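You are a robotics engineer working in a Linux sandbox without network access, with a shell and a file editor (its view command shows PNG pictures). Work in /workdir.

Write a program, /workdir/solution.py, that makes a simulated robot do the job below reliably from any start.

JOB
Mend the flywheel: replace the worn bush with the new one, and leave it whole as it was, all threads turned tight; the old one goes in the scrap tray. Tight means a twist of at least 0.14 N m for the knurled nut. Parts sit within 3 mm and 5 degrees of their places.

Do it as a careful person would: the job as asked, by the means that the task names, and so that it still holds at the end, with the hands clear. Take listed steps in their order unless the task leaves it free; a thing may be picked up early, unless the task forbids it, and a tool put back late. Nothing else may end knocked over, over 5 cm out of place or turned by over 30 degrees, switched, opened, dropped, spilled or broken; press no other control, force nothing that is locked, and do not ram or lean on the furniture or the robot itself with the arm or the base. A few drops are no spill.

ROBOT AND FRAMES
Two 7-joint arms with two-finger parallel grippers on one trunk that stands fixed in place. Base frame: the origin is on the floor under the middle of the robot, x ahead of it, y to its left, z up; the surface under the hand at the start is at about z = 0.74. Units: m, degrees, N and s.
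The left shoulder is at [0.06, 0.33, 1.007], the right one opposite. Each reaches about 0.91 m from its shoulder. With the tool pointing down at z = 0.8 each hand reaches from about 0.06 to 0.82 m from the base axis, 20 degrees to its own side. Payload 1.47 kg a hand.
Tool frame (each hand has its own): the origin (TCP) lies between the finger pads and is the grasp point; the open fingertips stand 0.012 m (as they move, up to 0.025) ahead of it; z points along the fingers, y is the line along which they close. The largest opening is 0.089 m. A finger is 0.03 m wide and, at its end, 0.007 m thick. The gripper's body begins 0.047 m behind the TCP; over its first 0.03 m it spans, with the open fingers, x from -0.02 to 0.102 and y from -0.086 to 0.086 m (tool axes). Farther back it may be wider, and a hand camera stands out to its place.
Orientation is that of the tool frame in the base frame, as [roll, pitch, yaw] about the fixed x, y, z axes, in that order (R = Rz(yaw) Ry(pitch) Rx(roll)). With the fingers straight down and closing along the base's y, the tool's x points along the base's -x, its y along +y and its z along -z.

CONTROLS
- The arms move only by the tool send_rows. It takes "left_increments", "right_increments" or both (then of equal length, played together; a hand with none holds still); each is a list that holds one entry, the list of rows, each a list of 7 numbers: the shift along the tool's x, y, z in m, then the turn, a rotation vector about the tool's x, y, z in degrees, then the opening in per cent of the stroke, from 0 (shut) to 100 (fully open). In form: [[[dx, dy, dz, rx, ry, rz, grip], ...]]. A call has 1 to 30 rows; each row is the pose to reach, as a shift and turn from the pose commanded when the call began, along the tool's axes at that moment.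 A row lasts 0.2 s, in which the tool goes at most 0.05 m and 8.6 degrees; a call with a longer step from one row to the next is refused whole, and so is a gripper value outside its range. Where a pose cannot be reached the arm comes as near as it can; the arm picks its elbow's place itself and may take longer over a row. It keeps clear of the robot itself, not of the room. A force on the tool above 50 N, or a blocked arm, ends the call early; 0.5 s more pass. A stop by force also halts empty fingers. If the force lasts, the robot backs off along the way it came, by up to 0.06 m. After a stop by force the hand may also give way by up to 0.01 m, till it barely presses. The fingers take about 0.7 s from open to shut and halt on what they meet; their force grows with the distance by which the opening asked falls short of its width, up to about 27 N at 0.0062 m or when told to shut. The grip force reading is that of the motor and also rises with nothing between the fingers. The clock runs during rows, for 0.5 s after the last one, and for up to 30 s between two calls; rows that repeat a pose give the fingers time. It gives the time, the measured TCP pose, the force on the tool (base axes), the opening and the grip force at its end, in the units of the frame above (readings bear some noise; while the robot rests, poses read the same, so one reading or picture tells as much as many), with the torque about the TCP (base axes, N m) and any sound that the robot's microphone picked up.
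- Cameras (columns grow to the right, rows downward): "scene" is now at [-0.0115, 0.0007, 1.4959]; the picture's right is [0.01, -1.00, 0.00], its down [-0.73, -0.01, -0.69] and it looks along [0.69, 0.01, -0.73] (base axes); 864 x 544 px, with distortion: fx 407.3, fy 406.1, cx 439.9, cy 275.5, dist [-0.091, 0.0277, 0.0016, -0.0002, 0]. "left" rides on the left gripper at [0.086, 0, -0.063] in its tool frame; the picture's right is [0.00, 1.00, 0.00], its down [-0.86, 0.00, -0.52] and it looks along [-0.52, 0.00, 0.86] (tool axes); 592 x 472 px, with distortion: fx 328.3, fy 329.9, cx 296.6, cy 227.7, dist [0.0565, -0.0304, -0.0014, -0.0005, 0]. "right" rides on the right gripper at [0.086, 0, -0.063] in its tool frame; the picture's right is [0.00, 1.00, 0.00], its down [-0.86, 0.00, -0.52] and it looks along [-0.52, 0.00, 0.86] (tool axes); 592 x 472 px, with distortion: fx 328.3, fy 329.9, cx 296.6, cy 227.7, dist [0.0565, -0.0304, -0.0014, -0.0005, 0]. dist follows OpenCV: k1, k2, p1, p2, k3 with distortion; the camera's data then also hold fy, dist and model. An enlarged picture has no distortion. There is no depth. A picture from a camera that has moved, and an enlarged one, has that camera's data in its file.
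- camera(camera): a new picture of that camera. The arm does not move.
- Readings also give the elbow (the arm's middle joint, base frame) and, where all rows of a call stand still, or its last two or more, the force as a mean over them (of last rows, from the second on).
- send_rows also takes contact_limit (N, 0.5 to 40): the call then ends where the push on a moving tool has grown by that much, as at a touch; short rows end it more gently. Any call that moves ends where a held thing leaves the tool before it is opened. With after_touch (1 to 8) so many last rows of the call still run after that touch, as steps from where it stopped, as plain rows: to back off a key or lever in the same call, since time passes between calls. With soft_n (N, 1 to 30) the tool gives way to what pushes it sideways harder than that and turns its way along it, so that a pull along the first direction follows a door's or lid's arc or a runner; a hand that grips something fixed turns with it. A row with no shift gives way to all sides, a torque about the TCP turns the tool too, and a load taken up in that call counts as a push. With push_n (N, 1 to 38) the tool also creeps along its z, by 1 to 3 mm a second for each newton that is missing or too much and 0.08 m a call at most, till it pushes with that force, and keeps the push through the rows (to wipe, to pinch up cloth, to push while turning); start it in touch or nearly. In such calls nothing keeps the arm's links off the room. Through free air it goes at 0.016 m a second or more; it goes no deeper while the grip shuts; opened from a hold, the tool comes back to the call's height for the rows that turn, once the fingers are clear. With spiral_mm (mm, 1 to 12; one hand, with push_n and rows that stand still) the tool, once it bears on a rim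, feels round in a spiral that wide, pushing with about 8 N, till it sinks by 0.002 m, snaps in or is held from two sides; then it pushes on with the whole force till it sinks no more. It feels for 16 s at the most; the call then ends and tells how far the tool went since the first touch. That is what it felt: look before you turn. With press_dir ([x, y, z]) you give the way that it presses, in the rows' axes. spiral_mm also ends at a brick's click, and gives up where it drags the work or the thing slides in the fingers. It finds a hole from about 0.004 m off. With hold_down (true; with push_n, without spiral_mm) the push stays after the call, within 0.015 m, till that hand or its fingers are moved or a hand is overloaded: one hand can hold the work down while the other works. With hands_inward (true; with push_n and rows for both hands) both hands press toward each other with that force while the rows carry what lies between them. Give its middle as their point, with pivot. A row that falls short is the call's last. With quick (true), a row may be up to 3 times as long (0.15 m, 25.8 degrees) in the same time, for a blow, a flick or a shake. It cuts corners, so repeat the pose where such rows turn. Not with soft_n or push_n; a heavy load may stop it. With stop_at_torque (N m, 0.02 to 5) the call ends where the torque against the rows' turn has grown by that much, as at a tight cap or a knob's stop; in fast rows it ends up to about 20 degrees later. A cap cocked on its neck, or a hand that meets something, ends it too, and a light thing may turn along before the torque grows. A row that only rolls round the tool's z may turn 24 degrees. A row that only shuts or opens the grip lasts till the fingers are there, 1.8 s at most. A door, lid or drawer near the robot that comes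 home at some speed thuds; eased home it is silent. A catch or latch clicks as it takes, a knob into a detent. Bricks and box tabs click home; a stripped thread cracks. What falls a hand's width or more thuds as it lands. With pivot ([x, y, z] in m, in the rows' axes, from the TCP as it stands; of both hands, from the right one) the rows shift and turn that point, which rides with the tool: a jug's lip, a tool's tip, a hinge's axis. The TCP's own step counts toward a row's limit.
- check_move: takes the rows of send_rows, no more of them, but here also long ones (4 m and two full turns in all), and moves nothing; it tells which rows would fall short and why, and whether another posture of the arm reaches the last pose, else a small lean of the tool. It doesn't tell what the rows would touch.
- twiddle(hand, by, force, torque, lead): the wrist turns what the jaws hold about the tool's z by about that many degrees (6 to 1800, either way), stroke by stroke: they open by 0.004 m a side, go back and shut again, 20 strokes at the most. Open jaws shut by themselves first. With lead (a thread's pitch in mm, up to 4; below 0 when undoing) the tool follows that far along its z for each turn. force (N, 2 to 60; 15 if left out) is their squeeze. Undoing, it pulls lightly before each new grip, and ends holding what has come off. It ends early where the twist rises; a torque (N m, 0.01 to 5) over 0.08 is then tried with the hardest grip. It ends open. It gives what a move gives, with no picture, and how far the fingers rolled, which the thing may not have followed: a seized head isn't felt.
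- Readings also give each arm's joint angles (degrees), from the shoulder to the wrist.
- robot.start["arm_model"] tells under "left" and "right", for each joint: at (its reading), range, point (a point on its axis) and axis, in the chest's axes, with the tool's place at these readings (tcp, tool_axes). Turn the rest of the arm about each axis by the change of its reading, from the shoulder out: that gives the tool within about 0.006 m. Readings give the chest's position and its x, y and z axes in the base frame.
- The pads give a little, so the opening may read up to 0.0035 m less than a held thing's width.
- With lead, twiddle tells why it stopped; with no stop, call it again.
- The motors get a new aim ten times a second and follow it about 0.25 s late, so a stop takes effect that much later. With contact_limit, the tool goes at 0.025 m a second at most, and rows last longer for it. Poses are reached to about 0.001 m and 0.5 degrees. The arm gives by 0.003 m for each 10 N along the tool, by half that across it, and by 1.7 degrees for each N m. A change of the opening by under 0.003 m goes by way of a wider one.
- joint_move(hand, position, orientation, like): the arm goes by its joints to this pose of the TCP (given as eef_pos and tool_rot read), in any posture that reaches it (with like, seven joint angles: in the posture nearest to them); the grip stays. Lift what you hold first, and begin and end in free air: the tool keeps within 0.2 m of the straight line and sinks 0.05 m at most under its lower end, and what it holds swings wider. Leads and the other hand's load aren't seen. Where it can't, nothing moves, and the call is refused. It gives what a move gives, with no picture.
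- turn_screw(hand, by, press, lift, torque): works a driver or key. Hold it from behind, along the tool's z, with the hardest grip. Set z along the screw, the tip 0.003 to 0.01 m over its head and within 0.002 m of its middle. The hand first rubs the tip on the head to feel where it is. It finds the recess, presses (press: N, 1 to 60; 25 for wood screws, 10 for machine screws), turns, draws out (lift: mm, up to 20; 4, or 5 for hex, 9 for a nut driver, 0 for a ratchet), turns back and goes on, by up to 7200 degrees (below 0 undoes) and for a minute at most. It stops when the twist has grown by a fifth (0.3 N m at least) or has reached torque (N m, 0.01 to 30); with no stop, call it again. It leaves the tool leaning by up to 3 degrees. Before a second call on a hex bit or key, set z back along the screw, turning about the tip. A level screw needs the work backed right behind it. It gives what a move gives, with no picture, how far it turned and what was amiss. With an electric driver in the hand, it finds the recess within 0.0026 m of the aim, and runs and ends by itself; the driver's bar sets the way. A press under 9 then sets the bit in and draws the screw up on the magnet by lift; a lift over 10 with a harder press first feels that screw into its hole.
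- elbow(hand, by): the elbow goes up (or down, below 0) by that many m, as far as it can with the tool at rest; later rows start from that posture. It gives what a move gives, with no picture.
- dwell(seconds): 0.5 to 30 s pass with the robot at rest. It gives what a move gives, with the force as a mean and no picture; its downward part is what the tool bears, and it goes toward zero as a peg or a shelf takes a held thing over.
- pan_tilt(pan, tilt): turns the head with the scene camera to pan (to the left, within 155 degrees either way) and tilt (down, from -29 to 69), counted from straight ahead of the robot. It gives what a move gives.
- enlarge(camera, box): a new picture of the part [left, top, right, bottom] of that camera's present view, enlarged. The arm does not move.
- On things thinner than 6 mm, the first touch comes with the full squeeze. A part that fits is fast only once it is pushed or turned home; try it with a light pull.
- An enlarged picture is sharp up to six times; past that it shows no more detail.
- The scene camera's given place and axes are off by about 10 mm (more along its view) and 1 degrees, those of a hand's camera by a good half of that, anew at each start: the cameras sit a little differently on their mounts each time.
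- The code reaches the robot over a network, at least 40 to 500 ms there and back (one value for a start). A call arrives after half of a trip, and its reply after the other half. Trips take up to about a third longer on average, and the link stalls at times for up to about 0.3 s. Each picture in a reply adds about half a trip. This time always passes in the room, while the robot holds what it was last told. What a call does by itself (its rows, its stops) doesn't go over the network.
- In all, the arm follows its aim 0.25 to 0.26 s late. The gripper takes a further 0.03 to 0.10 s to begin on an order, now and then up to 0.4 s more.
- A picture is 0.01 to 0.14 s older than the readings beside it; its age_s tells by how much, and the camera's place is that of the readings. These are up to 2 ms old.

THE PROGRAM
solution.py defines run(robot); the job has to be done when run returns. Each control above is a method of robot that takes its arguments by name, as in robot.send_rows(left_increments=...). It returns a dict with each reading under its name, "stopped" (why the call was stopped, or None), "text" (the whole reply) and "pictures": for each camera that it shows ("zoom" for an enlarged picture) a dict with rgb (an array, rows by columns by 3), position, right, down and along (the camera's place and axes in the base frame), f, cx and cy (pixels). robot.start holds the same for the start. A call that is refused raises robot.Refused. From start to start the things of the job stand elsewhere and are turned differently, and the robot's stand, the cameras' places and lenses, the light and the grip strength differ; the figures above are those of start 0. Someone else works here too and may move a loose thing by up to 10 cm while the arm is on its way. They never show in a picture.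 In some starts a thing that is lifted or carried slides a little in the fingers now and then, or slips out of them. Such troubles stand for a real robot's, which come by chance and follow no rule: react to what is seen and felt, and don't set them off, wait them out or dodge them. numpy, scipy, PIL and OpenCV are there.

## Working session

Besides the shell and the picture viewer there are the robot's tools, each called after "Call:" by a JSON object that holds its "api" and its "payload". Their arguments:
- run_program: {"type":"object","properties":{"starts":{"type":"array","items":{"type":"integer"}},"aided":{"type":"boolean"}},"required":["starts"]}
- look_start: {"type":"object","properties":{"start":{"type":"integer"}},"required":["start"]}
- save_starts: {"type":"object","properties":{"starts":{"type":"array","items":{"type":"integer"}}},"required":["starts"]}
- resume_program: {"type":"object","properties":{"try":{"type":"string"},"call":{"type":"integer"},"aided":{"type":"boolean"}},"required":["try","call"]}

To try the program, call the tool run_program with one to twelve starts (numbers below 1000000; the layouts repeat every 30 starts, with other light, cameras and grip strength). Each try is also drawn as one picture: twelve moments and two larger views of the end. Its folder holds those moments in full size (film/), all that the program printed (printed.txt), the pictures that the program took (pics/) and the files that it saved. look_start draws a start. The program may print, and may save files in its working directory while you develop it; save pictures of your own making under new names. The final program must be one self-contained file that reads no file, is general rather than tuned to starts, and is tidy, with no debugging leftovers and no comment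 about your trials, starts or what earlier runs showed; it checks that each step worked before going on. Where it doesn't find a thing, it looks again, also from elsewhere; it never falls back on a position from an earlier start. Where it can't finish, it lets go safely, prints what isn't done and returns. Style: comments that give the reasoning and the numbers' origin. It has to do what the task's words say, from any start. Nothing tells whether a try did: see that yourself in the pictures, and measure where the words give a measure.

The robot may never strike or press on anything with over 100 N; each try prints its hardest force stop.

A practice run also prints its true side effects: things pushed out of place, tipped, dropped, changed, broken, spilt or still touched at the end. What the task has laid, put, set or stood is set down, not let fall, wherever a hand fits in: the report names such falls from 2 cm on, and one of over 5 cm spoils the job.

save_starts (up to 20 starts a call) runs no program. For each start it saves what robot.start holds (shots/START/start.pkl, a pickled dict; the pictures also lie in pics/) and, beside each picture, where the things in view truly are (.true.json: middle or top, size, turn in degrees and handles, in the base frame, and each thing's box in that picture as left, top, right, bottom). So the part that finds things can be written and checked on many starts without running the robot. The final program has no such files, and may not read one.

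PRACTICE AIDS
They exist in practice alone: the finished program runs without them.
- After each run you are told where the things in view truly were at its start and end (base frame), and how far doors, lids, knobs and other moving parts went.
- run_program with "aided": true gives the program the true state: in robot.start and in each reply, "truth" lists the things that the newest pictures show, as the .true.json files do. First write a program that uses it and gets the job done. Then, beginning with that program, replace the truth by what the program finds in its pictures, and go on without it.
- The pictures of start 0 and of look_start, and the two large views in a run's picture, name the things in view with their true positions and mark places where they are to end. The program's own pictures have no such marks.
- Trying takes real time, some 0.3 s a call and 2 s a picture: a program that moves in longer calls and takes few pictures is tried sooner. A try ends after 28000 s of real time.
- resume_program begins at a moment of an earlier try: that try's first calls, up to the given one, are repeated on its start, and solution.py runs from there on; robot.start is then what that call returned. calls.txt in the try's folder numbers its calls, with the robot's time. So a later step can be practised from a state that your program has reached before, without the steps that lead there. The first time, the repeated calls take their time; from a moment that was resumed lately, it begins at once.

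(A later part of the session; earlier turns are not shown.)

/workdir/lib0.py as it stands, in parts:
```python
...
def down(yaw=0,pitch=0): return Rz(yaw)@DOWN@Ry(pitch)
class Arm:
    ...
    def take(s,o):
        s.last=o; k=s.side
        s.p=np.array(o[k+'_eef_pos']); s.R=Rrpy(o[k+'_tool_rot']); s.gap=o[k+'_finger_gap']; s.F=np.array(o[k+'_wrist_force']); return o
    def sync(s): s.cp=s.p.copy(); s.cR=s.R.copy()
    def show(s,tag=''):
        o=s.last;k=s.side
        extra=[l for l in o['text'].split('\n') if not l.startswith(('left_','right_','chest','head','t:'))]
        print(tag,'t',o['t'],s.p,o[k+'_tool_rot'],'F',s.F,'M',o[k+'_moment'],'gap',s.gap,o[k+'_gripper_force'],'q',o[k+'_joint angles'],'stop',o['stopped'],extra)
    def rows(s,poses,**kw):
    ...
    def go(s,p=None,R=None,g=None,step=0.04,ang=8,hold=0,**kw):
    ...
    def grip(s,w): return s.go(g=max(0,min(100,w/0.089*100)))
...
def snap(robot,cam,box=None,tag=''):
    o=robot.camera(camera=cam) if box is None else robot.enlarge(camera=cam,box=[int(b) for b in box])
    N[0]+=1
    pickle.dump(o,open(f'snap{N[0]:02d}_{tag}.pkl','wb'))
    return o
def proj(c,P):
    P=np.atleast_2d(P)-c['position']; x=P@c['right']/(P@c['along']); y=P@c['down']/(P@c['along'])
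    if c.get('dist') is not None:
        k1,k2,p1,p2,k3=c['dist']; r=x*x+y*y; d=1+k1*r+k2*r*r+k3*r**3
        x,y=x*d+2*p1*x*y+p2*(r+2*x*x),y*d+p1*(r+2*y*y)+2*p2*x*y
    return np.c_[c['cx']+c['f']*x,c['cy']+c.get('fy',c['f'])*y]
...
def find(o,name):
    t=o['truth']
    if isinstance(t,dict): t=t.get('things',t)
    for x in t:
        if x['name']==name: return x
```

```bash
cd /workdir/runs/004_start1; ls . pics film; head -c 4500 printed.txt | tail -c 2600; cat calls.txt | cut -c1-200 | head -30; python3 -c "
from PIL import Image; import glob,numpy as np
f=sorted(glob.glob('pics/*zoom*.png')); print(f)
I=[np.array(Image.open(x).convert('RGB')) for x in f]
Image.fromarray(np.vstack([np.hstack(I[0:2]),np.hstack(I[2:4]),np.hstack(I[4:6])])).save('/workdir/pics/a.png')"
```

```text
.:
calls.txt
film
film.png
pics
printed.txt
snap01_card1.pkl
snap02_card2.pkl
snap03_card3.pkl
snap04_card4.pkl
snap05_wheel.pkl
snap06_bush.pkl
snap07_w95.pkl
snap08_w89.pkl
snap09_w89.pkl
snap10_side.pkl
solution.py

film:
00_0s.png
01_0s.png
02_6s.png
03_6s.png
04_6s.png
05_12s.png
06_12s.png
07_17s.png
08_17s.png
09_17s.png
10_17s.png
11_17s.png

pics:
000_left.json
000_left.png
000_right.json
000_right.png
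000_scene.json
000_scene.png
002_zoom.json
002_zoom.png
003_zoom.json
003_zoom.png
004_zoom.json
004_zoom.png
005_zoom.json
005_zoom.png
006_zoom.json
006_zoom.png
007_zoom.json
007_zoom.png
010_right.json
010_right.png
012_right.json
012_right.png
014_right.json
014_right.png
020_right.json
020_right.png
f_pos: [0.3493, 0.3997, 1.1001]
left_tool_rot: [-179.8, 0.1, 180.0]
left_wrist_force: [-0.1, -0.1, -0.1]
left_moment: [0.05, -0.04, 0.0]
left_finger_gap: 0.0889
left_gripper_force: 0.1
left_joint angles: [41.5, -46.1, -33.6, 124.6, -23.5, 95.6, -165.7]
left_elbow: [-0.0576, 0.4734, 1.2447]
right_eef_pos: [0.4123, -0.2654, 1.1297]
right_tool_rot: [-180.0, 0.0, -180.0]
right_wrist_force: [0.1, -1.9, -0.1]
right_moment: [0.02, -0.02, 0.0]
right_finger_gap: 0.0886
right_gripper_force: 0.0
right_joint angles: [80.5, -38.5, -45.4, 110.0, -26.6, 98.1, -142.0]
right_elbow: [0.0712, -0.4866, 1.2617]
left joints allow a turn about the tool's z of: [70.0, -360.0]
chest position: [0.0002, -0.0003, 1.007]
chest axes: [[1.0, 0.0001, -0.0001], [-0.0001, 1.0, 0.0002], [0.0001, -0.0002, 1.0]]
head pan, tilt: [-1.2, 50.7] dict_keys([])
6.74 times; it has an f, cx and cy of its own {'position': array([-0.0161, -0.0018,  1.4896]), 'right': array([-0.0204, -0.9998,  0.    ]), 'down': array([-0.7735,  0.0158, -0.6337]), 'along': array([ 0.6335, -0.0129, -0.7736]), 'f': 3291.6, 'cx': 119.3, 'cy': 479.5, 'age_s': 0.041, 'rgb': (544, 864, 3)}
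 t 6.5 [ 0.6179 -0.1032  0.9514] [-179.9, -0.1, -179.9] F [ 0.2  1.  -0.1] M [-0.02, 0.03, -0.07] gap 0.0886 0.1 q [160.8, -41.3, -119.5, 81.7, -35.9, 77.8, -137.4] stop None ["right joints allow a turn about the tool's z of: [320.0, -40.0]"]
 t 7.9 [ 0.6176 -0.1033  0.8903] [-180.0, 0.0, -179.9] F [ 0.2  0.3 -0.1] M [0.0, -0.02, 0.0] gap 0.0886 0.1 q [160.9, -43.6, -123.1, 87.9, -38.1, 69.6, -135.8] stop None ["right joints allow a turn about the tool's z of: [320.0, -50.0]"]
 t 9.8 [ 0.6482 -0.1045  0.8897] [-180.0, -15.0, 179.8] F [ 0.1  0.5 -0.7] M [0.04, 0.02, 0.0] gap 0.0886 0.1 q [175.4, -67.0, -113.9, 46.4, -48.1, 101.9, -142.0] stop None ['right hand out of reach, approached as far as the arm can: row 3 (row 3: joint 1 at its end (1 is at the shoulder); short by 0.01 m and 5.0 degrees)', "right joints allow a turn about the tool's z of: [310.0, -30.0]"]
 t 14.6 [ 0.4535 -0.103   0.9328] [-175.3, 1.1, -101.2] F [ 0.4  0.1 -0.4] M [0.02, 0.02, -0.02] gap 0.0886 0.1 q [148.2, -102.8, -55.8, 120.5, -89.7, 125.2, -175.5] stop None ['right hand out of reach, approached as far as the arm can: row 11 (row 11: joint 7 at its end (1 is at the shoulder); short by 0.007 m and 4.0 degrees)', "right joints allow a turn about the tool's z of: [350.0, 0.0]"]
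 t 15.5 [ 0.4534 -0.1029  0.9326] [-175.3, 0.9, -101.3] F [ 0.2 -0.2 -0.7] M [0.0, 0.01, -0.03] gap 0.0886 0.1 q [148.3, -102.6, -55.9, 120.4, -89.7, 125.3, -175.3] stop None ['right hand out 1 2.2 s send_rows
2 2.4 s enlarge
3 2.8 s enlarge
4 3.1 s enlarge
5 3.4 s enlarge
6 3.7 s enlarge
7 4.0 s enlarge
8 6.5 s send_rows
9 6.7 s camera
10 7.9 s send_rows
11 8.1 s camera
12 9.8 s send_rows
13 10.0 s camera
14 11.5 s send_rows
15 14.6 s send_rows
16 15.5 s send_rows
17 16.4 s send_rows
18 16.6 s camera
['pics/002_zoom.png', 'pics/003_zoom.png', 'pics/004_zoom.png', 'pics/005_zoom.png', 'pics/006_zoom.png', 'pics/007_zoom.png']
```

View /workdir/pics/a.png

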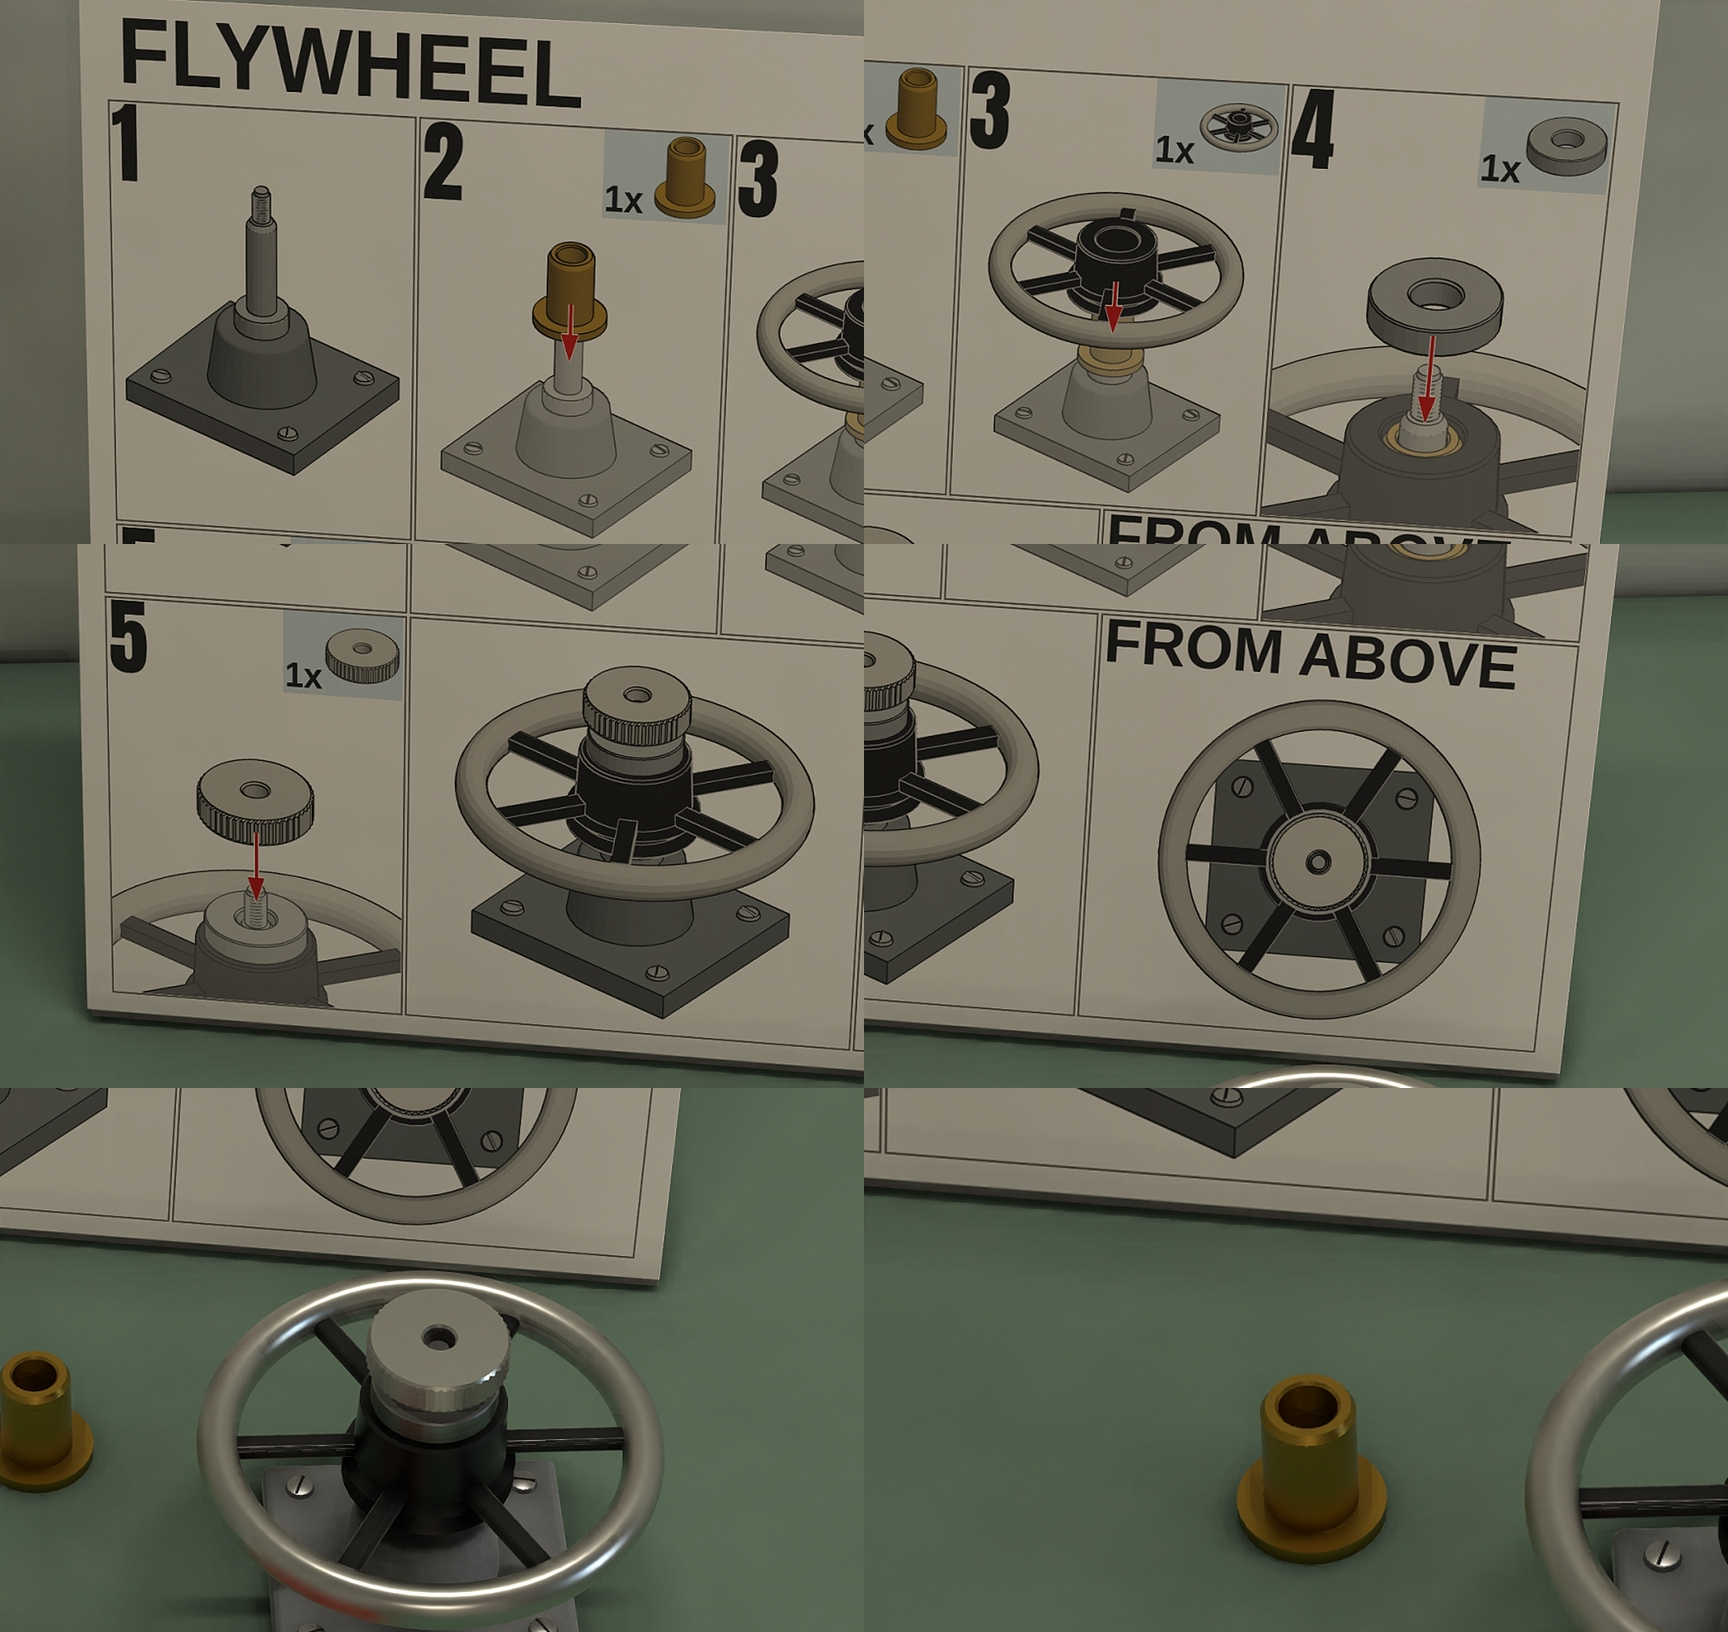

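```bash
cd /workdir; cat > mont.py <<'E'
import sys; from PIL import Image; import numpy as np
# mont.py cols scale files...
cols=int(sys.argv[1]); sc=float(sys.argv[2]); I=[Image.open(f).convert('RGB') for f in sys.argv[3:]]
from PIL import ImageDraw
w=int(max(i.width for i in I)*sc); h=int(max(i.height for i in I)*sc)
M=Image.new('RGB',(w*cols,h*((len(I)+cols-1)//cols)))
for k,i in enumerate(I):
    j=i.resize((int(i.width*sc),int(i.height*sc)),Image.LANCZOS); f=sys.argv[3+k].split('/'); ImageDraw.Draw(j).text((2,2),(f[1] if len(f)>2 else '')+' '+f[-1],fill=(255,255,0))
    M.paste(j,(w*(k%cols),h*(k//cols)))
M.save('/workdir/pics/a.png')
E
python3 mont.py 2 1 runs/004_start1/pics/0{10,12,14,20}_right.png; head -c 600 runs/004_start1/printed.txt; sed -n 2p runs/004_start1/printed.txt
```

```text
[{'name': 'new bush', 'centre': [0.673, 0.011, 0.757], 'size': [0.035, 0.035, 0.035], 'yaw': 110.0, 'tilt': 0, 'foot_top_z': [0.74, 0.775]}, {'name': 'spoked wheel', 'centre': [0.617, -0.103, 0.804], 'size': [0.134, 0.132, 0.032], 'yaw': -90.0, 'tilt': 0, 'foot_top_z': [0.788, 0.82]}, {'name': 'clutch ring', 'centre': [0.617, -0.103, 0.824], 'size': [0.036, 0.036, 0.008], 'yaw': -90.0, 'tilt': 0, 'foot_top_z': [0.82, 0.828]}, {'name': 'knurled nut', 'centre': [0.617, -0.103, 0.836], 'size': [0.04, 0.04, 0.016], 'yaw': -90.0, 'tilt': 0, 'foot_top_z': [0.828, 0.844]}, {'name': 'scrap', 'top': [0['Refused', 'start']
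```

View /workdir/pics/a.png

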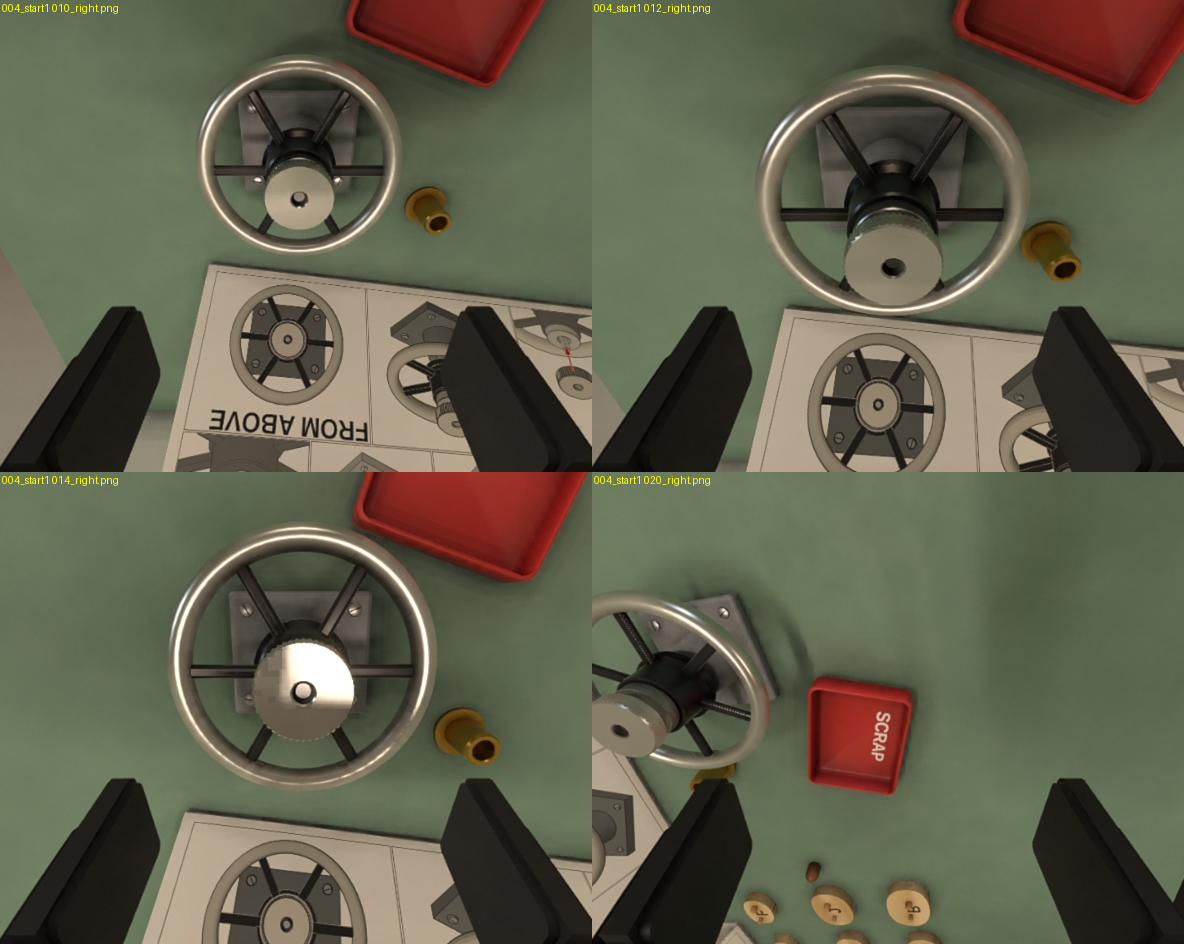

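```bash
cd /workdir; sed -i "s/if not l.startswith(('left_','right_','chest','head','t:'))\]/if not l.startswith(('left_','right_','chest','head','t:','right joints allow','left joints allow'))]/; s/'q',o\[k+'_joint angles'\],//" lib0.py; cat lib0.py > solution.py; cat >> solution.py <<'E'
def run(robot):
    R=Arm(robot,'right'); L=Arm(robot,'left')
    w=np.array(find(robot.start,'spoked wheel')['centre']); b=np.array(find(robot.start,'new bush')['centre'])
    L.go([0.35,0.4,1.1])
    c=robot.start['pictures']['scene']; u,v=proj(c,w)[0]; box=[u-50,v-40,u+50,v+40]
    for g in [0.089,0.07,0.055,0.044,0.036,0.02,0.002]:
        R.go([0.42,-0.2,0.775],g=g/0.089*100,hold=3)
        R.go([0.42,-0.2,0.745],step=0.001,contact_limit=3); o=R.take(robot.dwell(seconds=0.5)); print(g,R.gap,R.p,R.F)
    R.go([0.42,-0.2,0.9],g=70)
    R.go([w[0],w[1],0.9]); R.go([w[0],w[1],0.856],step=0.01,hold=2); R.show(); snap(robot,'right'); snap(robot,'scene',box)
    R.grip(0); R.show(); snap(robot,'right')
    R.take(robot.twiddle(hand='right',by=-360,force=40,torque=0.5,lead=-1.25)); R.sync(); R.show(); print(find(snap(robot,'scene',box),'knurled nut'))
E
```

```text
(no output)
```

Call:
{"api": "run_program", "payload": {"starts": [1], "aided": true}}

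```text
start 1: the program ran to its end; ended at 95 s after 31 calls; force stops 0; side effects: none; picture: runs/005_start1/film.png
truly, at the start (base frame, m): new bush middle [0.673, 0.011, 0.757], turned 110.0 degrees; spoked wheel middle [0.617, -0.103, 0.804], turned -90.0 degrees; clutch ring middle [0.617, -0.103, 0.824], turned -90.0 degrees; knurled nut middle [0.617, -0.103, 0.836], turned -90.0 degrees; scrap top [0.518, -0.009, 0.744], turned 71.0 degrees; scrap tray middle [0.518, -0.009, 0.751], turned 71.0 degrees; form slice middle [0.519, 0.277, 0.75], turned -94.0 degrees; finial middle [0.627, 0.192, 0.751], turned -90.0 degrees; form slice middle [0.624, 0.277, 0.75], turned -87.0 degrees; form slice middle [0.514, 0.397, 0.75], turned -85.0 degrees; form slice middle [0.627, 0.397, 0.75], turned -93.0 degrees; form slice middle [0.736, 0.277, 0.75], turned -95.0 degrees
truly, at the end (base frame, m): new bush middle [0.673, 0.011, 0.757], turned 110.0 degrees; spoked wheel middle [0.617, -0.103, 0.804], turned -90.0 degrees; clutch ring middle [0.617, -0.103, 0.824], turned -90.0 degrees; knurled nut middle [0.617, -0.103, 0.838], turned -90.0 degrees; scrap top [0.518, -0.009, 0.744], turned 71.0 degrees; scrap tray middle [0.518, -0.009, 0.751], turned 71.0 degrees; flywheel leaflet middle [0.862, 0.003, 0.873], turned -98.0 degrees; finial middle [0.627, 0.192, 0.751], turned -90.0 degrees; form slice middle [0.514, 0.397, 0.75], turned -85.0 degrees; form slice middle [0.624, 0.277, 0.75], turned -87.0 degrees; form slice middle [0.519, 0.277, 0.75], turned -94.0 degrees; form slice middle [0.736, 0.277, 0.75], turned -95.0 degrees; form slice middle [0.627, 0.397, 0.75], turned -93.0 degrees
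0.089 0.0886 [ 0.4203 -0.1995  0.7524] [ 0.5 -0.2 -0.3]
0.07 0.07 [ 0.4194 -0.2008  0.7587] [0.6 0.5 0.1]
0.055 0.0551 [ 0.4201 -0.2     0.7619] [-0.5  0.3  0.5]
0.044 0.0441 [ 0.42   -0.1999  0.7638] [ 0.  -0.2 -0.7]
0.036 0.036 [ 0.4205 -0.1995  0.7644] [ 0.1 -0.2  1.2]
0.02 0.0199 [ 0.4201 -0.2005  0.7652] [-0.5  0.1  0.5]
0.002 0.0018 [ 0.4203 -0.1998  0.7649] [ 0.2 -0.1 -0.1]
 t 56.8 [ 0.6161 -0.1046  0.8556] [180.0, 0.0, -180.0] F [ 0.1 -0.4  1. ] M [0.01, 0.01, 0.01] gap 0.0619 0.0 stop None []
 t 59.1 [ 0.6161 -0.103   0.8558] [179.8, 0.1, -179.9] F [ 1.8  2.9 -0.3] M [0.17, 0.0, -0.03] gap 0.04 27.7 stop None []
 t 94.2 [ 0.6177 -0.1038  0.8566] [179.9, 0.3, -179.9] F [-0.6  0.4  0.5] M [-0.04, -0.03, 0.0] gap 0.0599 0.0 stop None ['fingers rolled: -360.0', 'strokes: 3']
{'name': 'knurled nut', 'centre': [0.617, -0.103, 0.838], 'size': [0.04, 0.04, 0.016], 'yaw': -90.0, 'tilt': 0, 'foot_top_z': [0.83, 0.846]}
```

```bash
cd /workdir; cat lib0.py > solution.py; cat >> solution.py <<'E'
def run(robot):
    R=Arm(robot,'right'); L=Arm(robot,'left')
    w=np.array([0.617,-0.103,0.804])
    c=snap(robot,'scene')['pictures']['scene']; u,v=proj(c,w)[0]; box=[u-50,v-50,u+50,v+30]
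    def T(o):
        for n in ['knurled nut','clutch ring','spoked wheel','worn bush']:
            t=find(o,n)
            if t: print('   ',n,t['centre'],t['yaw'],t['tilt'],t['foot_top_z'],t['size'])
    for i in range(12):
        R.take(robot.twiddle(hand='right',by=-360,force=30,lead=-1.5)); R.sync(); R.show(); t=find(snap(robot,'right'),'knurled nut'); print(t['centre'],t['yaw'])
        if R.gap<0.045: break
    R.go(R.cp+[0,0,0.04],step=0.002,contact_limit=8); R.show()
    T(snap(robot,'scene',box)); snap(robot,'right')
E
```

```text
(no output)
```

Call:
{"api": "resume_program", "payload": {"try": "005_start1", "call": 31, "aided": true}}

```text
start 1: the program ran to its end; ended at 300 s after 16 calls; force stops 0; side effects: none; picture: runs/006_start1/film.png
truly, at the start (base frame, m): new bush middle [0.673, 0.011, 0.757], turned 110.0 degrees; spoked wheel middle [0.617, -0.103, 0.804], turned -90.0 degrees; clutch ring middle [0.617, -0.103, 0.824], turned -90.0 degrees; knurled nut middle [0.617, -0.103, 0.836], turned -90.0 degrees; scrap top [0.518, -0.009, 0.744], turned 71.0 degrees; scrap tray middle [0.518, -0.009, 0.751], turned 71.0 degrees; form slice middle [0.519, 0.277, 0.75], turned -94.0 degrees; finial middle [0.627, 0.192, 0.751], turned -90.0 degrees; form slice middle [0.624, 0.277, 0.75], turned -87.0 degrees; form slice middle [0.514, 0.397, 0.75], turned -85.0 degrees; form slice middle [0.627, 0.397, 0.75], turned -93.0 degrees; form slice middle [0.736, 0.277, 0.75], turned -95.0 degrees
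truly, at the end (base frame, m): new bush middle [0.673, 0.011, 0.757], turned 110.0 degrees; spoked wheel middle [0.617, -0.103, 0.804], turned -90.0 degrees; clutch ring middle [0.617, -0.103, 0.824], turned -90.0 degrees; knurled nut middle [0.617, -0.103, 0.844], turned -90.0 degrees; scrap top [0.518, -0.009, 0.744], turned 71.0 degrees; scrap tray middle [0.518, -0.009, 0.751], turned 71.0 degrees; flywheel leaflet middle [0.862, 0.003, 0.873], turned -98.0 degrees; finial middle [0.627, 0.192, 0.751], turned -90.0 degrees; form slice middle [0.514, 0.397, 0.75], turned -85.0 degrees; form slice middle [0.519, 0.277, 0.75], turned -94.0 degrees; form slice middle [0.624, 0.277, 0.75], turned -87.0 degrees; form slice middle [0.736, 0.277, 0.75], turned -95.0 degrees; form slice middle [0.627, 0.397, 0.75], turned -93.0 degrees
 t 128.1 [ 0.6172 -0.103   0.8579] [179.4, 0.2, -180.0] F [-0.2 -0.8  0.2] M [-0.01, -0.01, 0.0] gap 0.0596 0.1 stop None ['fingers rolled: -360.0', 'strokes: 3']
[0.617, -0.103, 0.839] -90.0
 t 161.8 [ 0.6172 -0.1028  0.859 ] [179.7, 0.0, -179.9] F [ 0.2  1.1 -0.4] M [0.01, 0.02, -0.03] gap 0.0596 0.0 stop None ['fingers rolled: -360.0', 'strokes: 3']
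[0.617, -0.103, 0.84] -90.0
 t 195.3 [ 0.617  -0.1027  0.8599] [-179.9, -0.4, -179.7] F [-0.1 -0.4 -0.1] M [-0.02, 0.04, 0.0] gap 0.0596 0.1 stop None ['fingers rolled: -360.0', 'strokes: 3']
[0.617, -0.103, 0.841] -90.0
 t 228.9 [ 0.6172 -0.1025  0.8617] [-179.5, -0.3, -179.9] F [-0.5 -0.9  0.2] M [0.01, 0.01, -0.01] gap 0.0596 0.0 stop None ['fingers rolled: -360.0', 'strokes: 3']
[0.617, -0.103, 0.843] -90.0
 t 262.5 [ 0.6168 -0.1028  0.8624] [-179.6, 0.1, 179.4] F [-1.  -0.2  0.4] M [0.0, -0.01, -0.04] gap 0.0596 0.0 stop None ['fingers rolled: -360.0', 'strokes: 3']
[0.617, -0.103, 0.844] -90.0
 t 294.2 [ 0.6175 -0.1031  0.8674] [-179.9, 0.2, 179.7] F [ 0.2  0.  -0.9] M [0.01, -0.05, 0.02] gap 0.0401 28.2 stop it has come off its thread and is still held ['fingers rolled: -360.0', 'strokes: 3', 'stopped: it has come off its thread and is still held']
[0.617, -0.103, 0.848] -90.0
 t 299.5 [ 0.6178 -0.1031  0.9082] [-179.9, 0.2, 179.7] F [ 0.2  0.1 -0.9] M [-0.01, 0.02, 0.03] gap 0.0601 0.1 stop None []
    knurled nut [0.617, -0.103, 0.844] -90.0 0 [0.836, 0.852] [0.04, 0.04, 0.016]
    clutch ring [0.617, -0.103, 0.824] -90.0 0 [0.82, 0.828] [0.036, 0.036, 0.008]
    spoked wheel [0.617, -0.103, 0.804] -90.0 0 [0.788, 0.82] [0.134, 0.132, 0.032]
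```

```bash
cd /workdir; tail -7 runs/006_start1/calls.txt; cat >> lib0.py <<'E'
def T(o):
    for n in ['knurled nut','clutch ring','spoked wheel','worn bush','new bush']:
        t=find(o,n)
        if t: print('   ',n,t['centre'],t['yaw'],t['tilt'],t['foot_top_z'],end=';')
    print()
E
cat lib0.py > solution.py; cat >> solution.py <<'E'
def run(robot):
    R=Arm(robot,'right'); L=Arm(robot,'left')
    w=np.array([0.617,-0.103,0.804])
    c=snap(robot,'scene')['pictures']['scene']; u,v=proj(c,w)[0]; box=[u-50,v-50,u+50,v+30]
    def W(z): return [w[0],w[1],z]
    R.go(W(0.9),down(0),step=0.005); R.show()
    snap(robot,'right',tag='nutheld')
    R.go([0.42,-0.25,0.9]); snap(robot,'scene',box,'ring'); R.go([0.42,-0.25,0.78]); R.go([0.42,-0.25,0.76],step=0.001,contact_limit=3); R.show('nut down')
    R.grip(0.06); R.go([0.42,-0.25,0.83]); T(snap(robot,'right',tag='nuttable'))
    R.go([0.42,-0.25,0.89]); R.go(W(0.89)); snap(robot,'right',tag='ring')
    R.go(W(0.8455),step=0.01,hold=2); R.grip(0); R.show('ring grip')
    R.go(W(0.89),step=0.005); R.show(); snap(robot,'right',tag='ringheld')
    R.go([0.42,-0.17,0.89]); snap(robot,'scene',box,'hub'); R.go([0.42,-0.17,0.78]); R.go([0.42,-0.17,0.76],step=0.001,contact_limit=3); R.show('ring down')
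    R.grip(0.06); R.go([0.42,-0.17,0.83]); T(snap(robot,'right',tag='ringtable'))
    R.go([0.42,-0.17,0.89]); R.go(W(0.89),g=75); snap(robot,'right',tag='hub')
    R.go(W(0.85)); R.go(W(0.81),step=0.001,contact_limit=3); R.show('spoke touch')
    R.go(R.cp+[0,0,0.006],hold=2); R.grip(0); R.show('hub grip'); R.take(robot.dwell(seconds=2)); R.show()
    R.go(W(0.90),step=0.003,contact_limit=12); R.show(); R.take(robot.dwell(seconds=2)); R.show(); T(snap(robot,'right',tag='wheelheld')); snap(robot,'scene',box)
    R.go([0.38,-0.04,0.9]); T(snap(robot,'scene',box,'worn')); R.go([0.38,-0.04,0.80]); R.go([0.38,-0.04,0.76],step=0.001,contact_limit=3); R.show('wheel down')
    R.grip(0.065); R.go([0.38,-0.04,0.86]); T(snap(robot,'right',tag='wheeltable'))
    R.go([0.38,-0.04,0.89]); R.go(W(0.89),g=50); o=snap(robot,'right',tag='worn'); print(o['truth'][:6])
E
```

```text
41 262.5 s twiddle
42 262.7 s camera
43 294.2 s twiddle
44 294.4 s camera
45 299.5 s send_rows
46 299.7 s enlarge
47 300.0 s camera
```

Call:
{"api": "resume_program", "payload": {"try": "006_start1", "call": 43, "aided": true}}

```text
start 1: the program ran to its end; ended at 369 s after 46 calls; force stops 0; side effects: none; picture: runs/007_start1/film.png
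truly, at the start (base frame, m): new bush middle [0.673, 0.011, 0.757], turned 110.0 degrees; spoked wheel middle [0.617, -0.103, 0.804], turned -90.0 degrees; clutch ring middle [0.617, -0.103, 0.824], turned -90.0 degrees; knurled nut middle [0.617, -0.103, 0.836], turned -90.0 degrees; scrap top [0.518, -0.009, 0.744], turned 71.0 degrees; scrap tray middle [0.518, -0.009, 0.751], turned 71.0 degrees; form slice middle [0.519, 0.277, 0.75], turned -94.0 degrees; finial middle [0.627, 0.192, 0.751], turned -90.0 degrees; form slice middle [0.624, 0.277, 0.75], turned -87.0 degrees; form slice middle [0.514, 0.397, 0.75], turned -85.0 degrees; form slice middle [0.627, 0.397, 0.75], turned -93.0 degrees; form slice middle [0.736, 0.277, 0.75], turned -95.0 degrees
truly, at the end (base frame, m): new bush middle [0.673, 0.011, 0.757], turned 110.0 degrees; spoked wheel middle [0.378, -0.041, 0.756], turned -90.0 degrees; clutch ring middle [0.42, -0.17, 0.744], turned -90.0 degrees; knurled nut middle [0.42, -0.25, 0.748], turned -90.0 degrees; worn bush middle [0.617, -0.103, 0.802], turned -90.0 degrees; scrap top [0.518, -0.009, 0.744], turned 71.0 degrees; scrap tray middle [0.518, -0.009, 0.751], turned 71.0 degrees; flywheel leaflet middle [0.862, 0.003, 0.873], turned -98.0 degrees; finial middle [0.627, 0.192, 0.751], turned -90.0 degrees; form slice middle [0.514, 0.397, 0.75], turned -85.0 degrees; form slice middle [0.624, 0.277, 0.75], turned -87.0 degrees; form slice middle [0.519, 0.277, 0.75], turned -94.0 degrees; form slice middle [0.736, 0.277, 0.75], turned -95.0 degrees; form slice middle [0.627, 0.397, 0.75], turned -93.0 degrees
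28  0.8289] [179.9, 0.1, -179.9] F [0.4 0.2 0.5] M [-0.03, 0.0, -0.02] gap 0.0427 28.0 stop None []
 t 350.8 [ 0.6185 -0.1024  0.8997] [179.9, 0.1, -179.9] F [-0.3  1.1 -6.4] M [0.01, 0.0, 0.01] gap 0.0427 27.7 stop None []
 t 353.5 [ 0.6184 -0.1025  0.8995] [179.9, 0.1, -179.9] F [ 0.2  0.  -6.6] M [0.03, 0.04, 0.0] gap 0.0427 28.4 stop None []
    knurled nut [0.42, -0.25, 0.748] -90.0 0 [0.74, 0.756];    clutch ring [0.42, -0.17, 0.744] -90.0 0 [0.74, 0.748];    spoked wheel [0.618, -0.102, 0.874] -90.0 0 [0.858, 0.891];    worn bush [0.617, -0.103, 0.802] -90.0 0 [0.784, 0.819];    new bush [0.673, 0.011, 0.757] 110.0 0 [0.74, 0.775];
    knurled nut [0.42, -0.25, 0.748] -90.0 0 [0.74, 0.756];    clutch ring [0.42, -0.17, 0.744] -90.0 0 [0.74, 0.748];    spoked wheel [0.379, -0.042, 0.874] -90.0 0 [0.858, 0.89];    worn bush [0.617, -0.103, 0.802] -90.0 0 [0.784, 0.819];    new bush [0.673, 0.011, 0.757] 110.0 0 [0.74, 0.775];
wheel down t 363.4 [ 0.3781 -0.0414  0.781 ] [179.9, 0.0, -179.9] F [-0.5 -0.3 -6.1] M [0.02, -0.03, -0.01] gap 0.0427 28.1 stop stopped in row 23 (right hand): the force on the tool changed by as much as was asked; the commanded pose now lies on the row's line, as far along as the tool got ["stopped in row 23 (right hand): the force on the tool changed by as much as was asked; the commanded pose now lies on the row's line, as far along as the tool got"]
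    knurled nut [0.42, -0.25, 0.748] -90.0 0 [0.74, 0.756];    clutch ring [0.42, -0.17, 0.744] -90.0 0 [0.74, 0.748];    spoked wheel [0.378, -0.041, 0.756] -90.0 0 [0.74, 0.772];    worn bush [0.617, -0.103, 0.802] -90.0 0 [0.784, 0.819];    new bush [0.673, 0.011, 0.757] 110.0 0 [0.74, 0.775];
[{'name': 'new bush', 'centre': [0.673, 0.011, 0.757], 'size': [0.035, 0.035, 0.035], 'yaw': 110.0, 'tilt': 0, 'foot_top_z': [0.74, 0.775]}, {'name': 'spoked wheel', 'centre': [0.378, -0.041, 0.756], 'size': [0.134, 0.132, 0.032], 'yaw': -90.0, 'tilt': 0, 'foot_top_z': [0.74, 0.772]}, {'name': 'clutch ring', 'centre': [0.42, -0.17, 0.744], 'size': [0.036, 0.036, 0.008], 'yaw': -90.0, 'tilt': 0, 'foot_top_z': [0.74, 0.748]}, {'name': 'knurled nut', 'centre': [0.42, -0.25, 0.748], 'size': [0.04, 0.04, 0.016], 'yaw': -90.0, 'tilt': 0, 'foot_top_z': [0.74, 0.756]}, {'name': 'worn bush', 'centre': [0.617, -0.103, 0.802], 'size': [0.035, 0.035, 0.035], 'yaw': -90.0, 'tilt': 0, 'foot_top_z': [0.784, 0.819]}, {'name': 'scrap', 'top': [0.518, -0.009, 0.744], 'size': [0.104, 0.079], 'yaw': 71.0}]
```

```bash
cd /workdir; head -12 runs/007_start1/printed.txt | cut -c1-150; ls runs/007_start1/pics/*.png | xargs -n1 basename | tr '\n' ' '; python3 mont.py 3 0.75 runs/007_start1/pics/*zoom.png; cp pics/a.png pics/b.png;  python3 mont.py 3 1 $(ls runs/007_start1/pics/*right.png | tail -9)
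```

```text
 t 296.8 [ 0.6172 -0.1036  0.9013] [180.0, 0.2, -179.9] F [ 0.3 -1.7 -0.2] M [-0.01, -0.03, 0.01] gap 0.0396 27.5 stop None []
nut down t 304.7 [ 0.4202 -0.2505  0.767 ] [179.9, 0.1, -179.9] F [ 0.   0.2 -0.3] M [-0.01, -0.02, -0.02] gap 0.0396 27.4 stop stopped in row 15 (rig
    knurled nut [0.42, -0.25, 0.748] -90.0 0 [0.74, 0.756];    clutch ring [0.617, -0.103, 0.824] -90.0 0 [0.82, 0.828];    spoked wheel [0.617, -0.10
ring grip t 314.8 [ 0.6166 -0.1024  0.8452] [179.9, 0.1, -179.9] F [-0.6  0.4 -0.7] M [0.03, -0.01, -0.01] gap 0.0359 28.0 stop None []
 t 317.3 [ 0.6176 -0.1025  0.8895] [179.9, 0.1, -179.9] F [0.5 0.  0.4] M [0.0, -0.03, -0.01] gap 0.0359 27.7 stop None []
ring down t 325.4 [ 0.4196 -0.1699  0.7651] [179.9, 0.1, -179.9] F [ 0.2 -0.3  1.2] M [0.01, -0.02, 0.01] gap 0.0359 27.5 stop stopped in row 18 (righ
    knurled nut [0.42, -0.25, 0.748] -90.0 0 [0.74, 0.756];    clutch ring [0.42, -0.17, 0.744] -90.0 0 [0.74, 0.748];    spoked wheel [0.617, -0.103,
spoke touch t 339.4 [ 0.617  -0.1029  0.8229] [180.0, 0.1, -179.9] F [ 0.  -0.1  0.7] M [-0.04, 0.02, -0.02] gap 0.0672 0.1 stop stopped in row 30 (ri
hub grip t 342.6 [ 0.6167 -0.1028  0.8289] [179.9, 0.1, -179.9] F [ 0.8 -0.1 -0.3] M [0.04, -0.02, 0.0] gap 0.0427 28.0 stop None []
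 t 345.3 [ 0.6167 -0.1028  0.8289] [179.9, 0.1, -179.9] F [0.4 0.2 0.5] M [-0.03, 0.0, -0.02] gap 0.0427 28.0 stop None []
 t 350.8 [ 0.6185 -0.1024  0.8997] [179.9, 0.1, -179.9] F [-0.3  1.1 -6.4] M [0.01, 0.0, 0.01] gap 0.0427 27.7 stop None []
 t 353.5 [ 0.6184 -0.1025  0.8995] [179.9, 0.1, -179.9] F [ 0.2  0.  -6.6] M [0.03, 0.04, 0.0] gap 0.0427 28.4 stop None []
063_scene.png 065_right.png 067_zoom.png 072_right.png 076_right.png 080_right.png 082_zoom.png 088_right.png 091_right.png 100_right.png 101_zoom.png 103_zoom.png 109_right.png 112_right.png 
```

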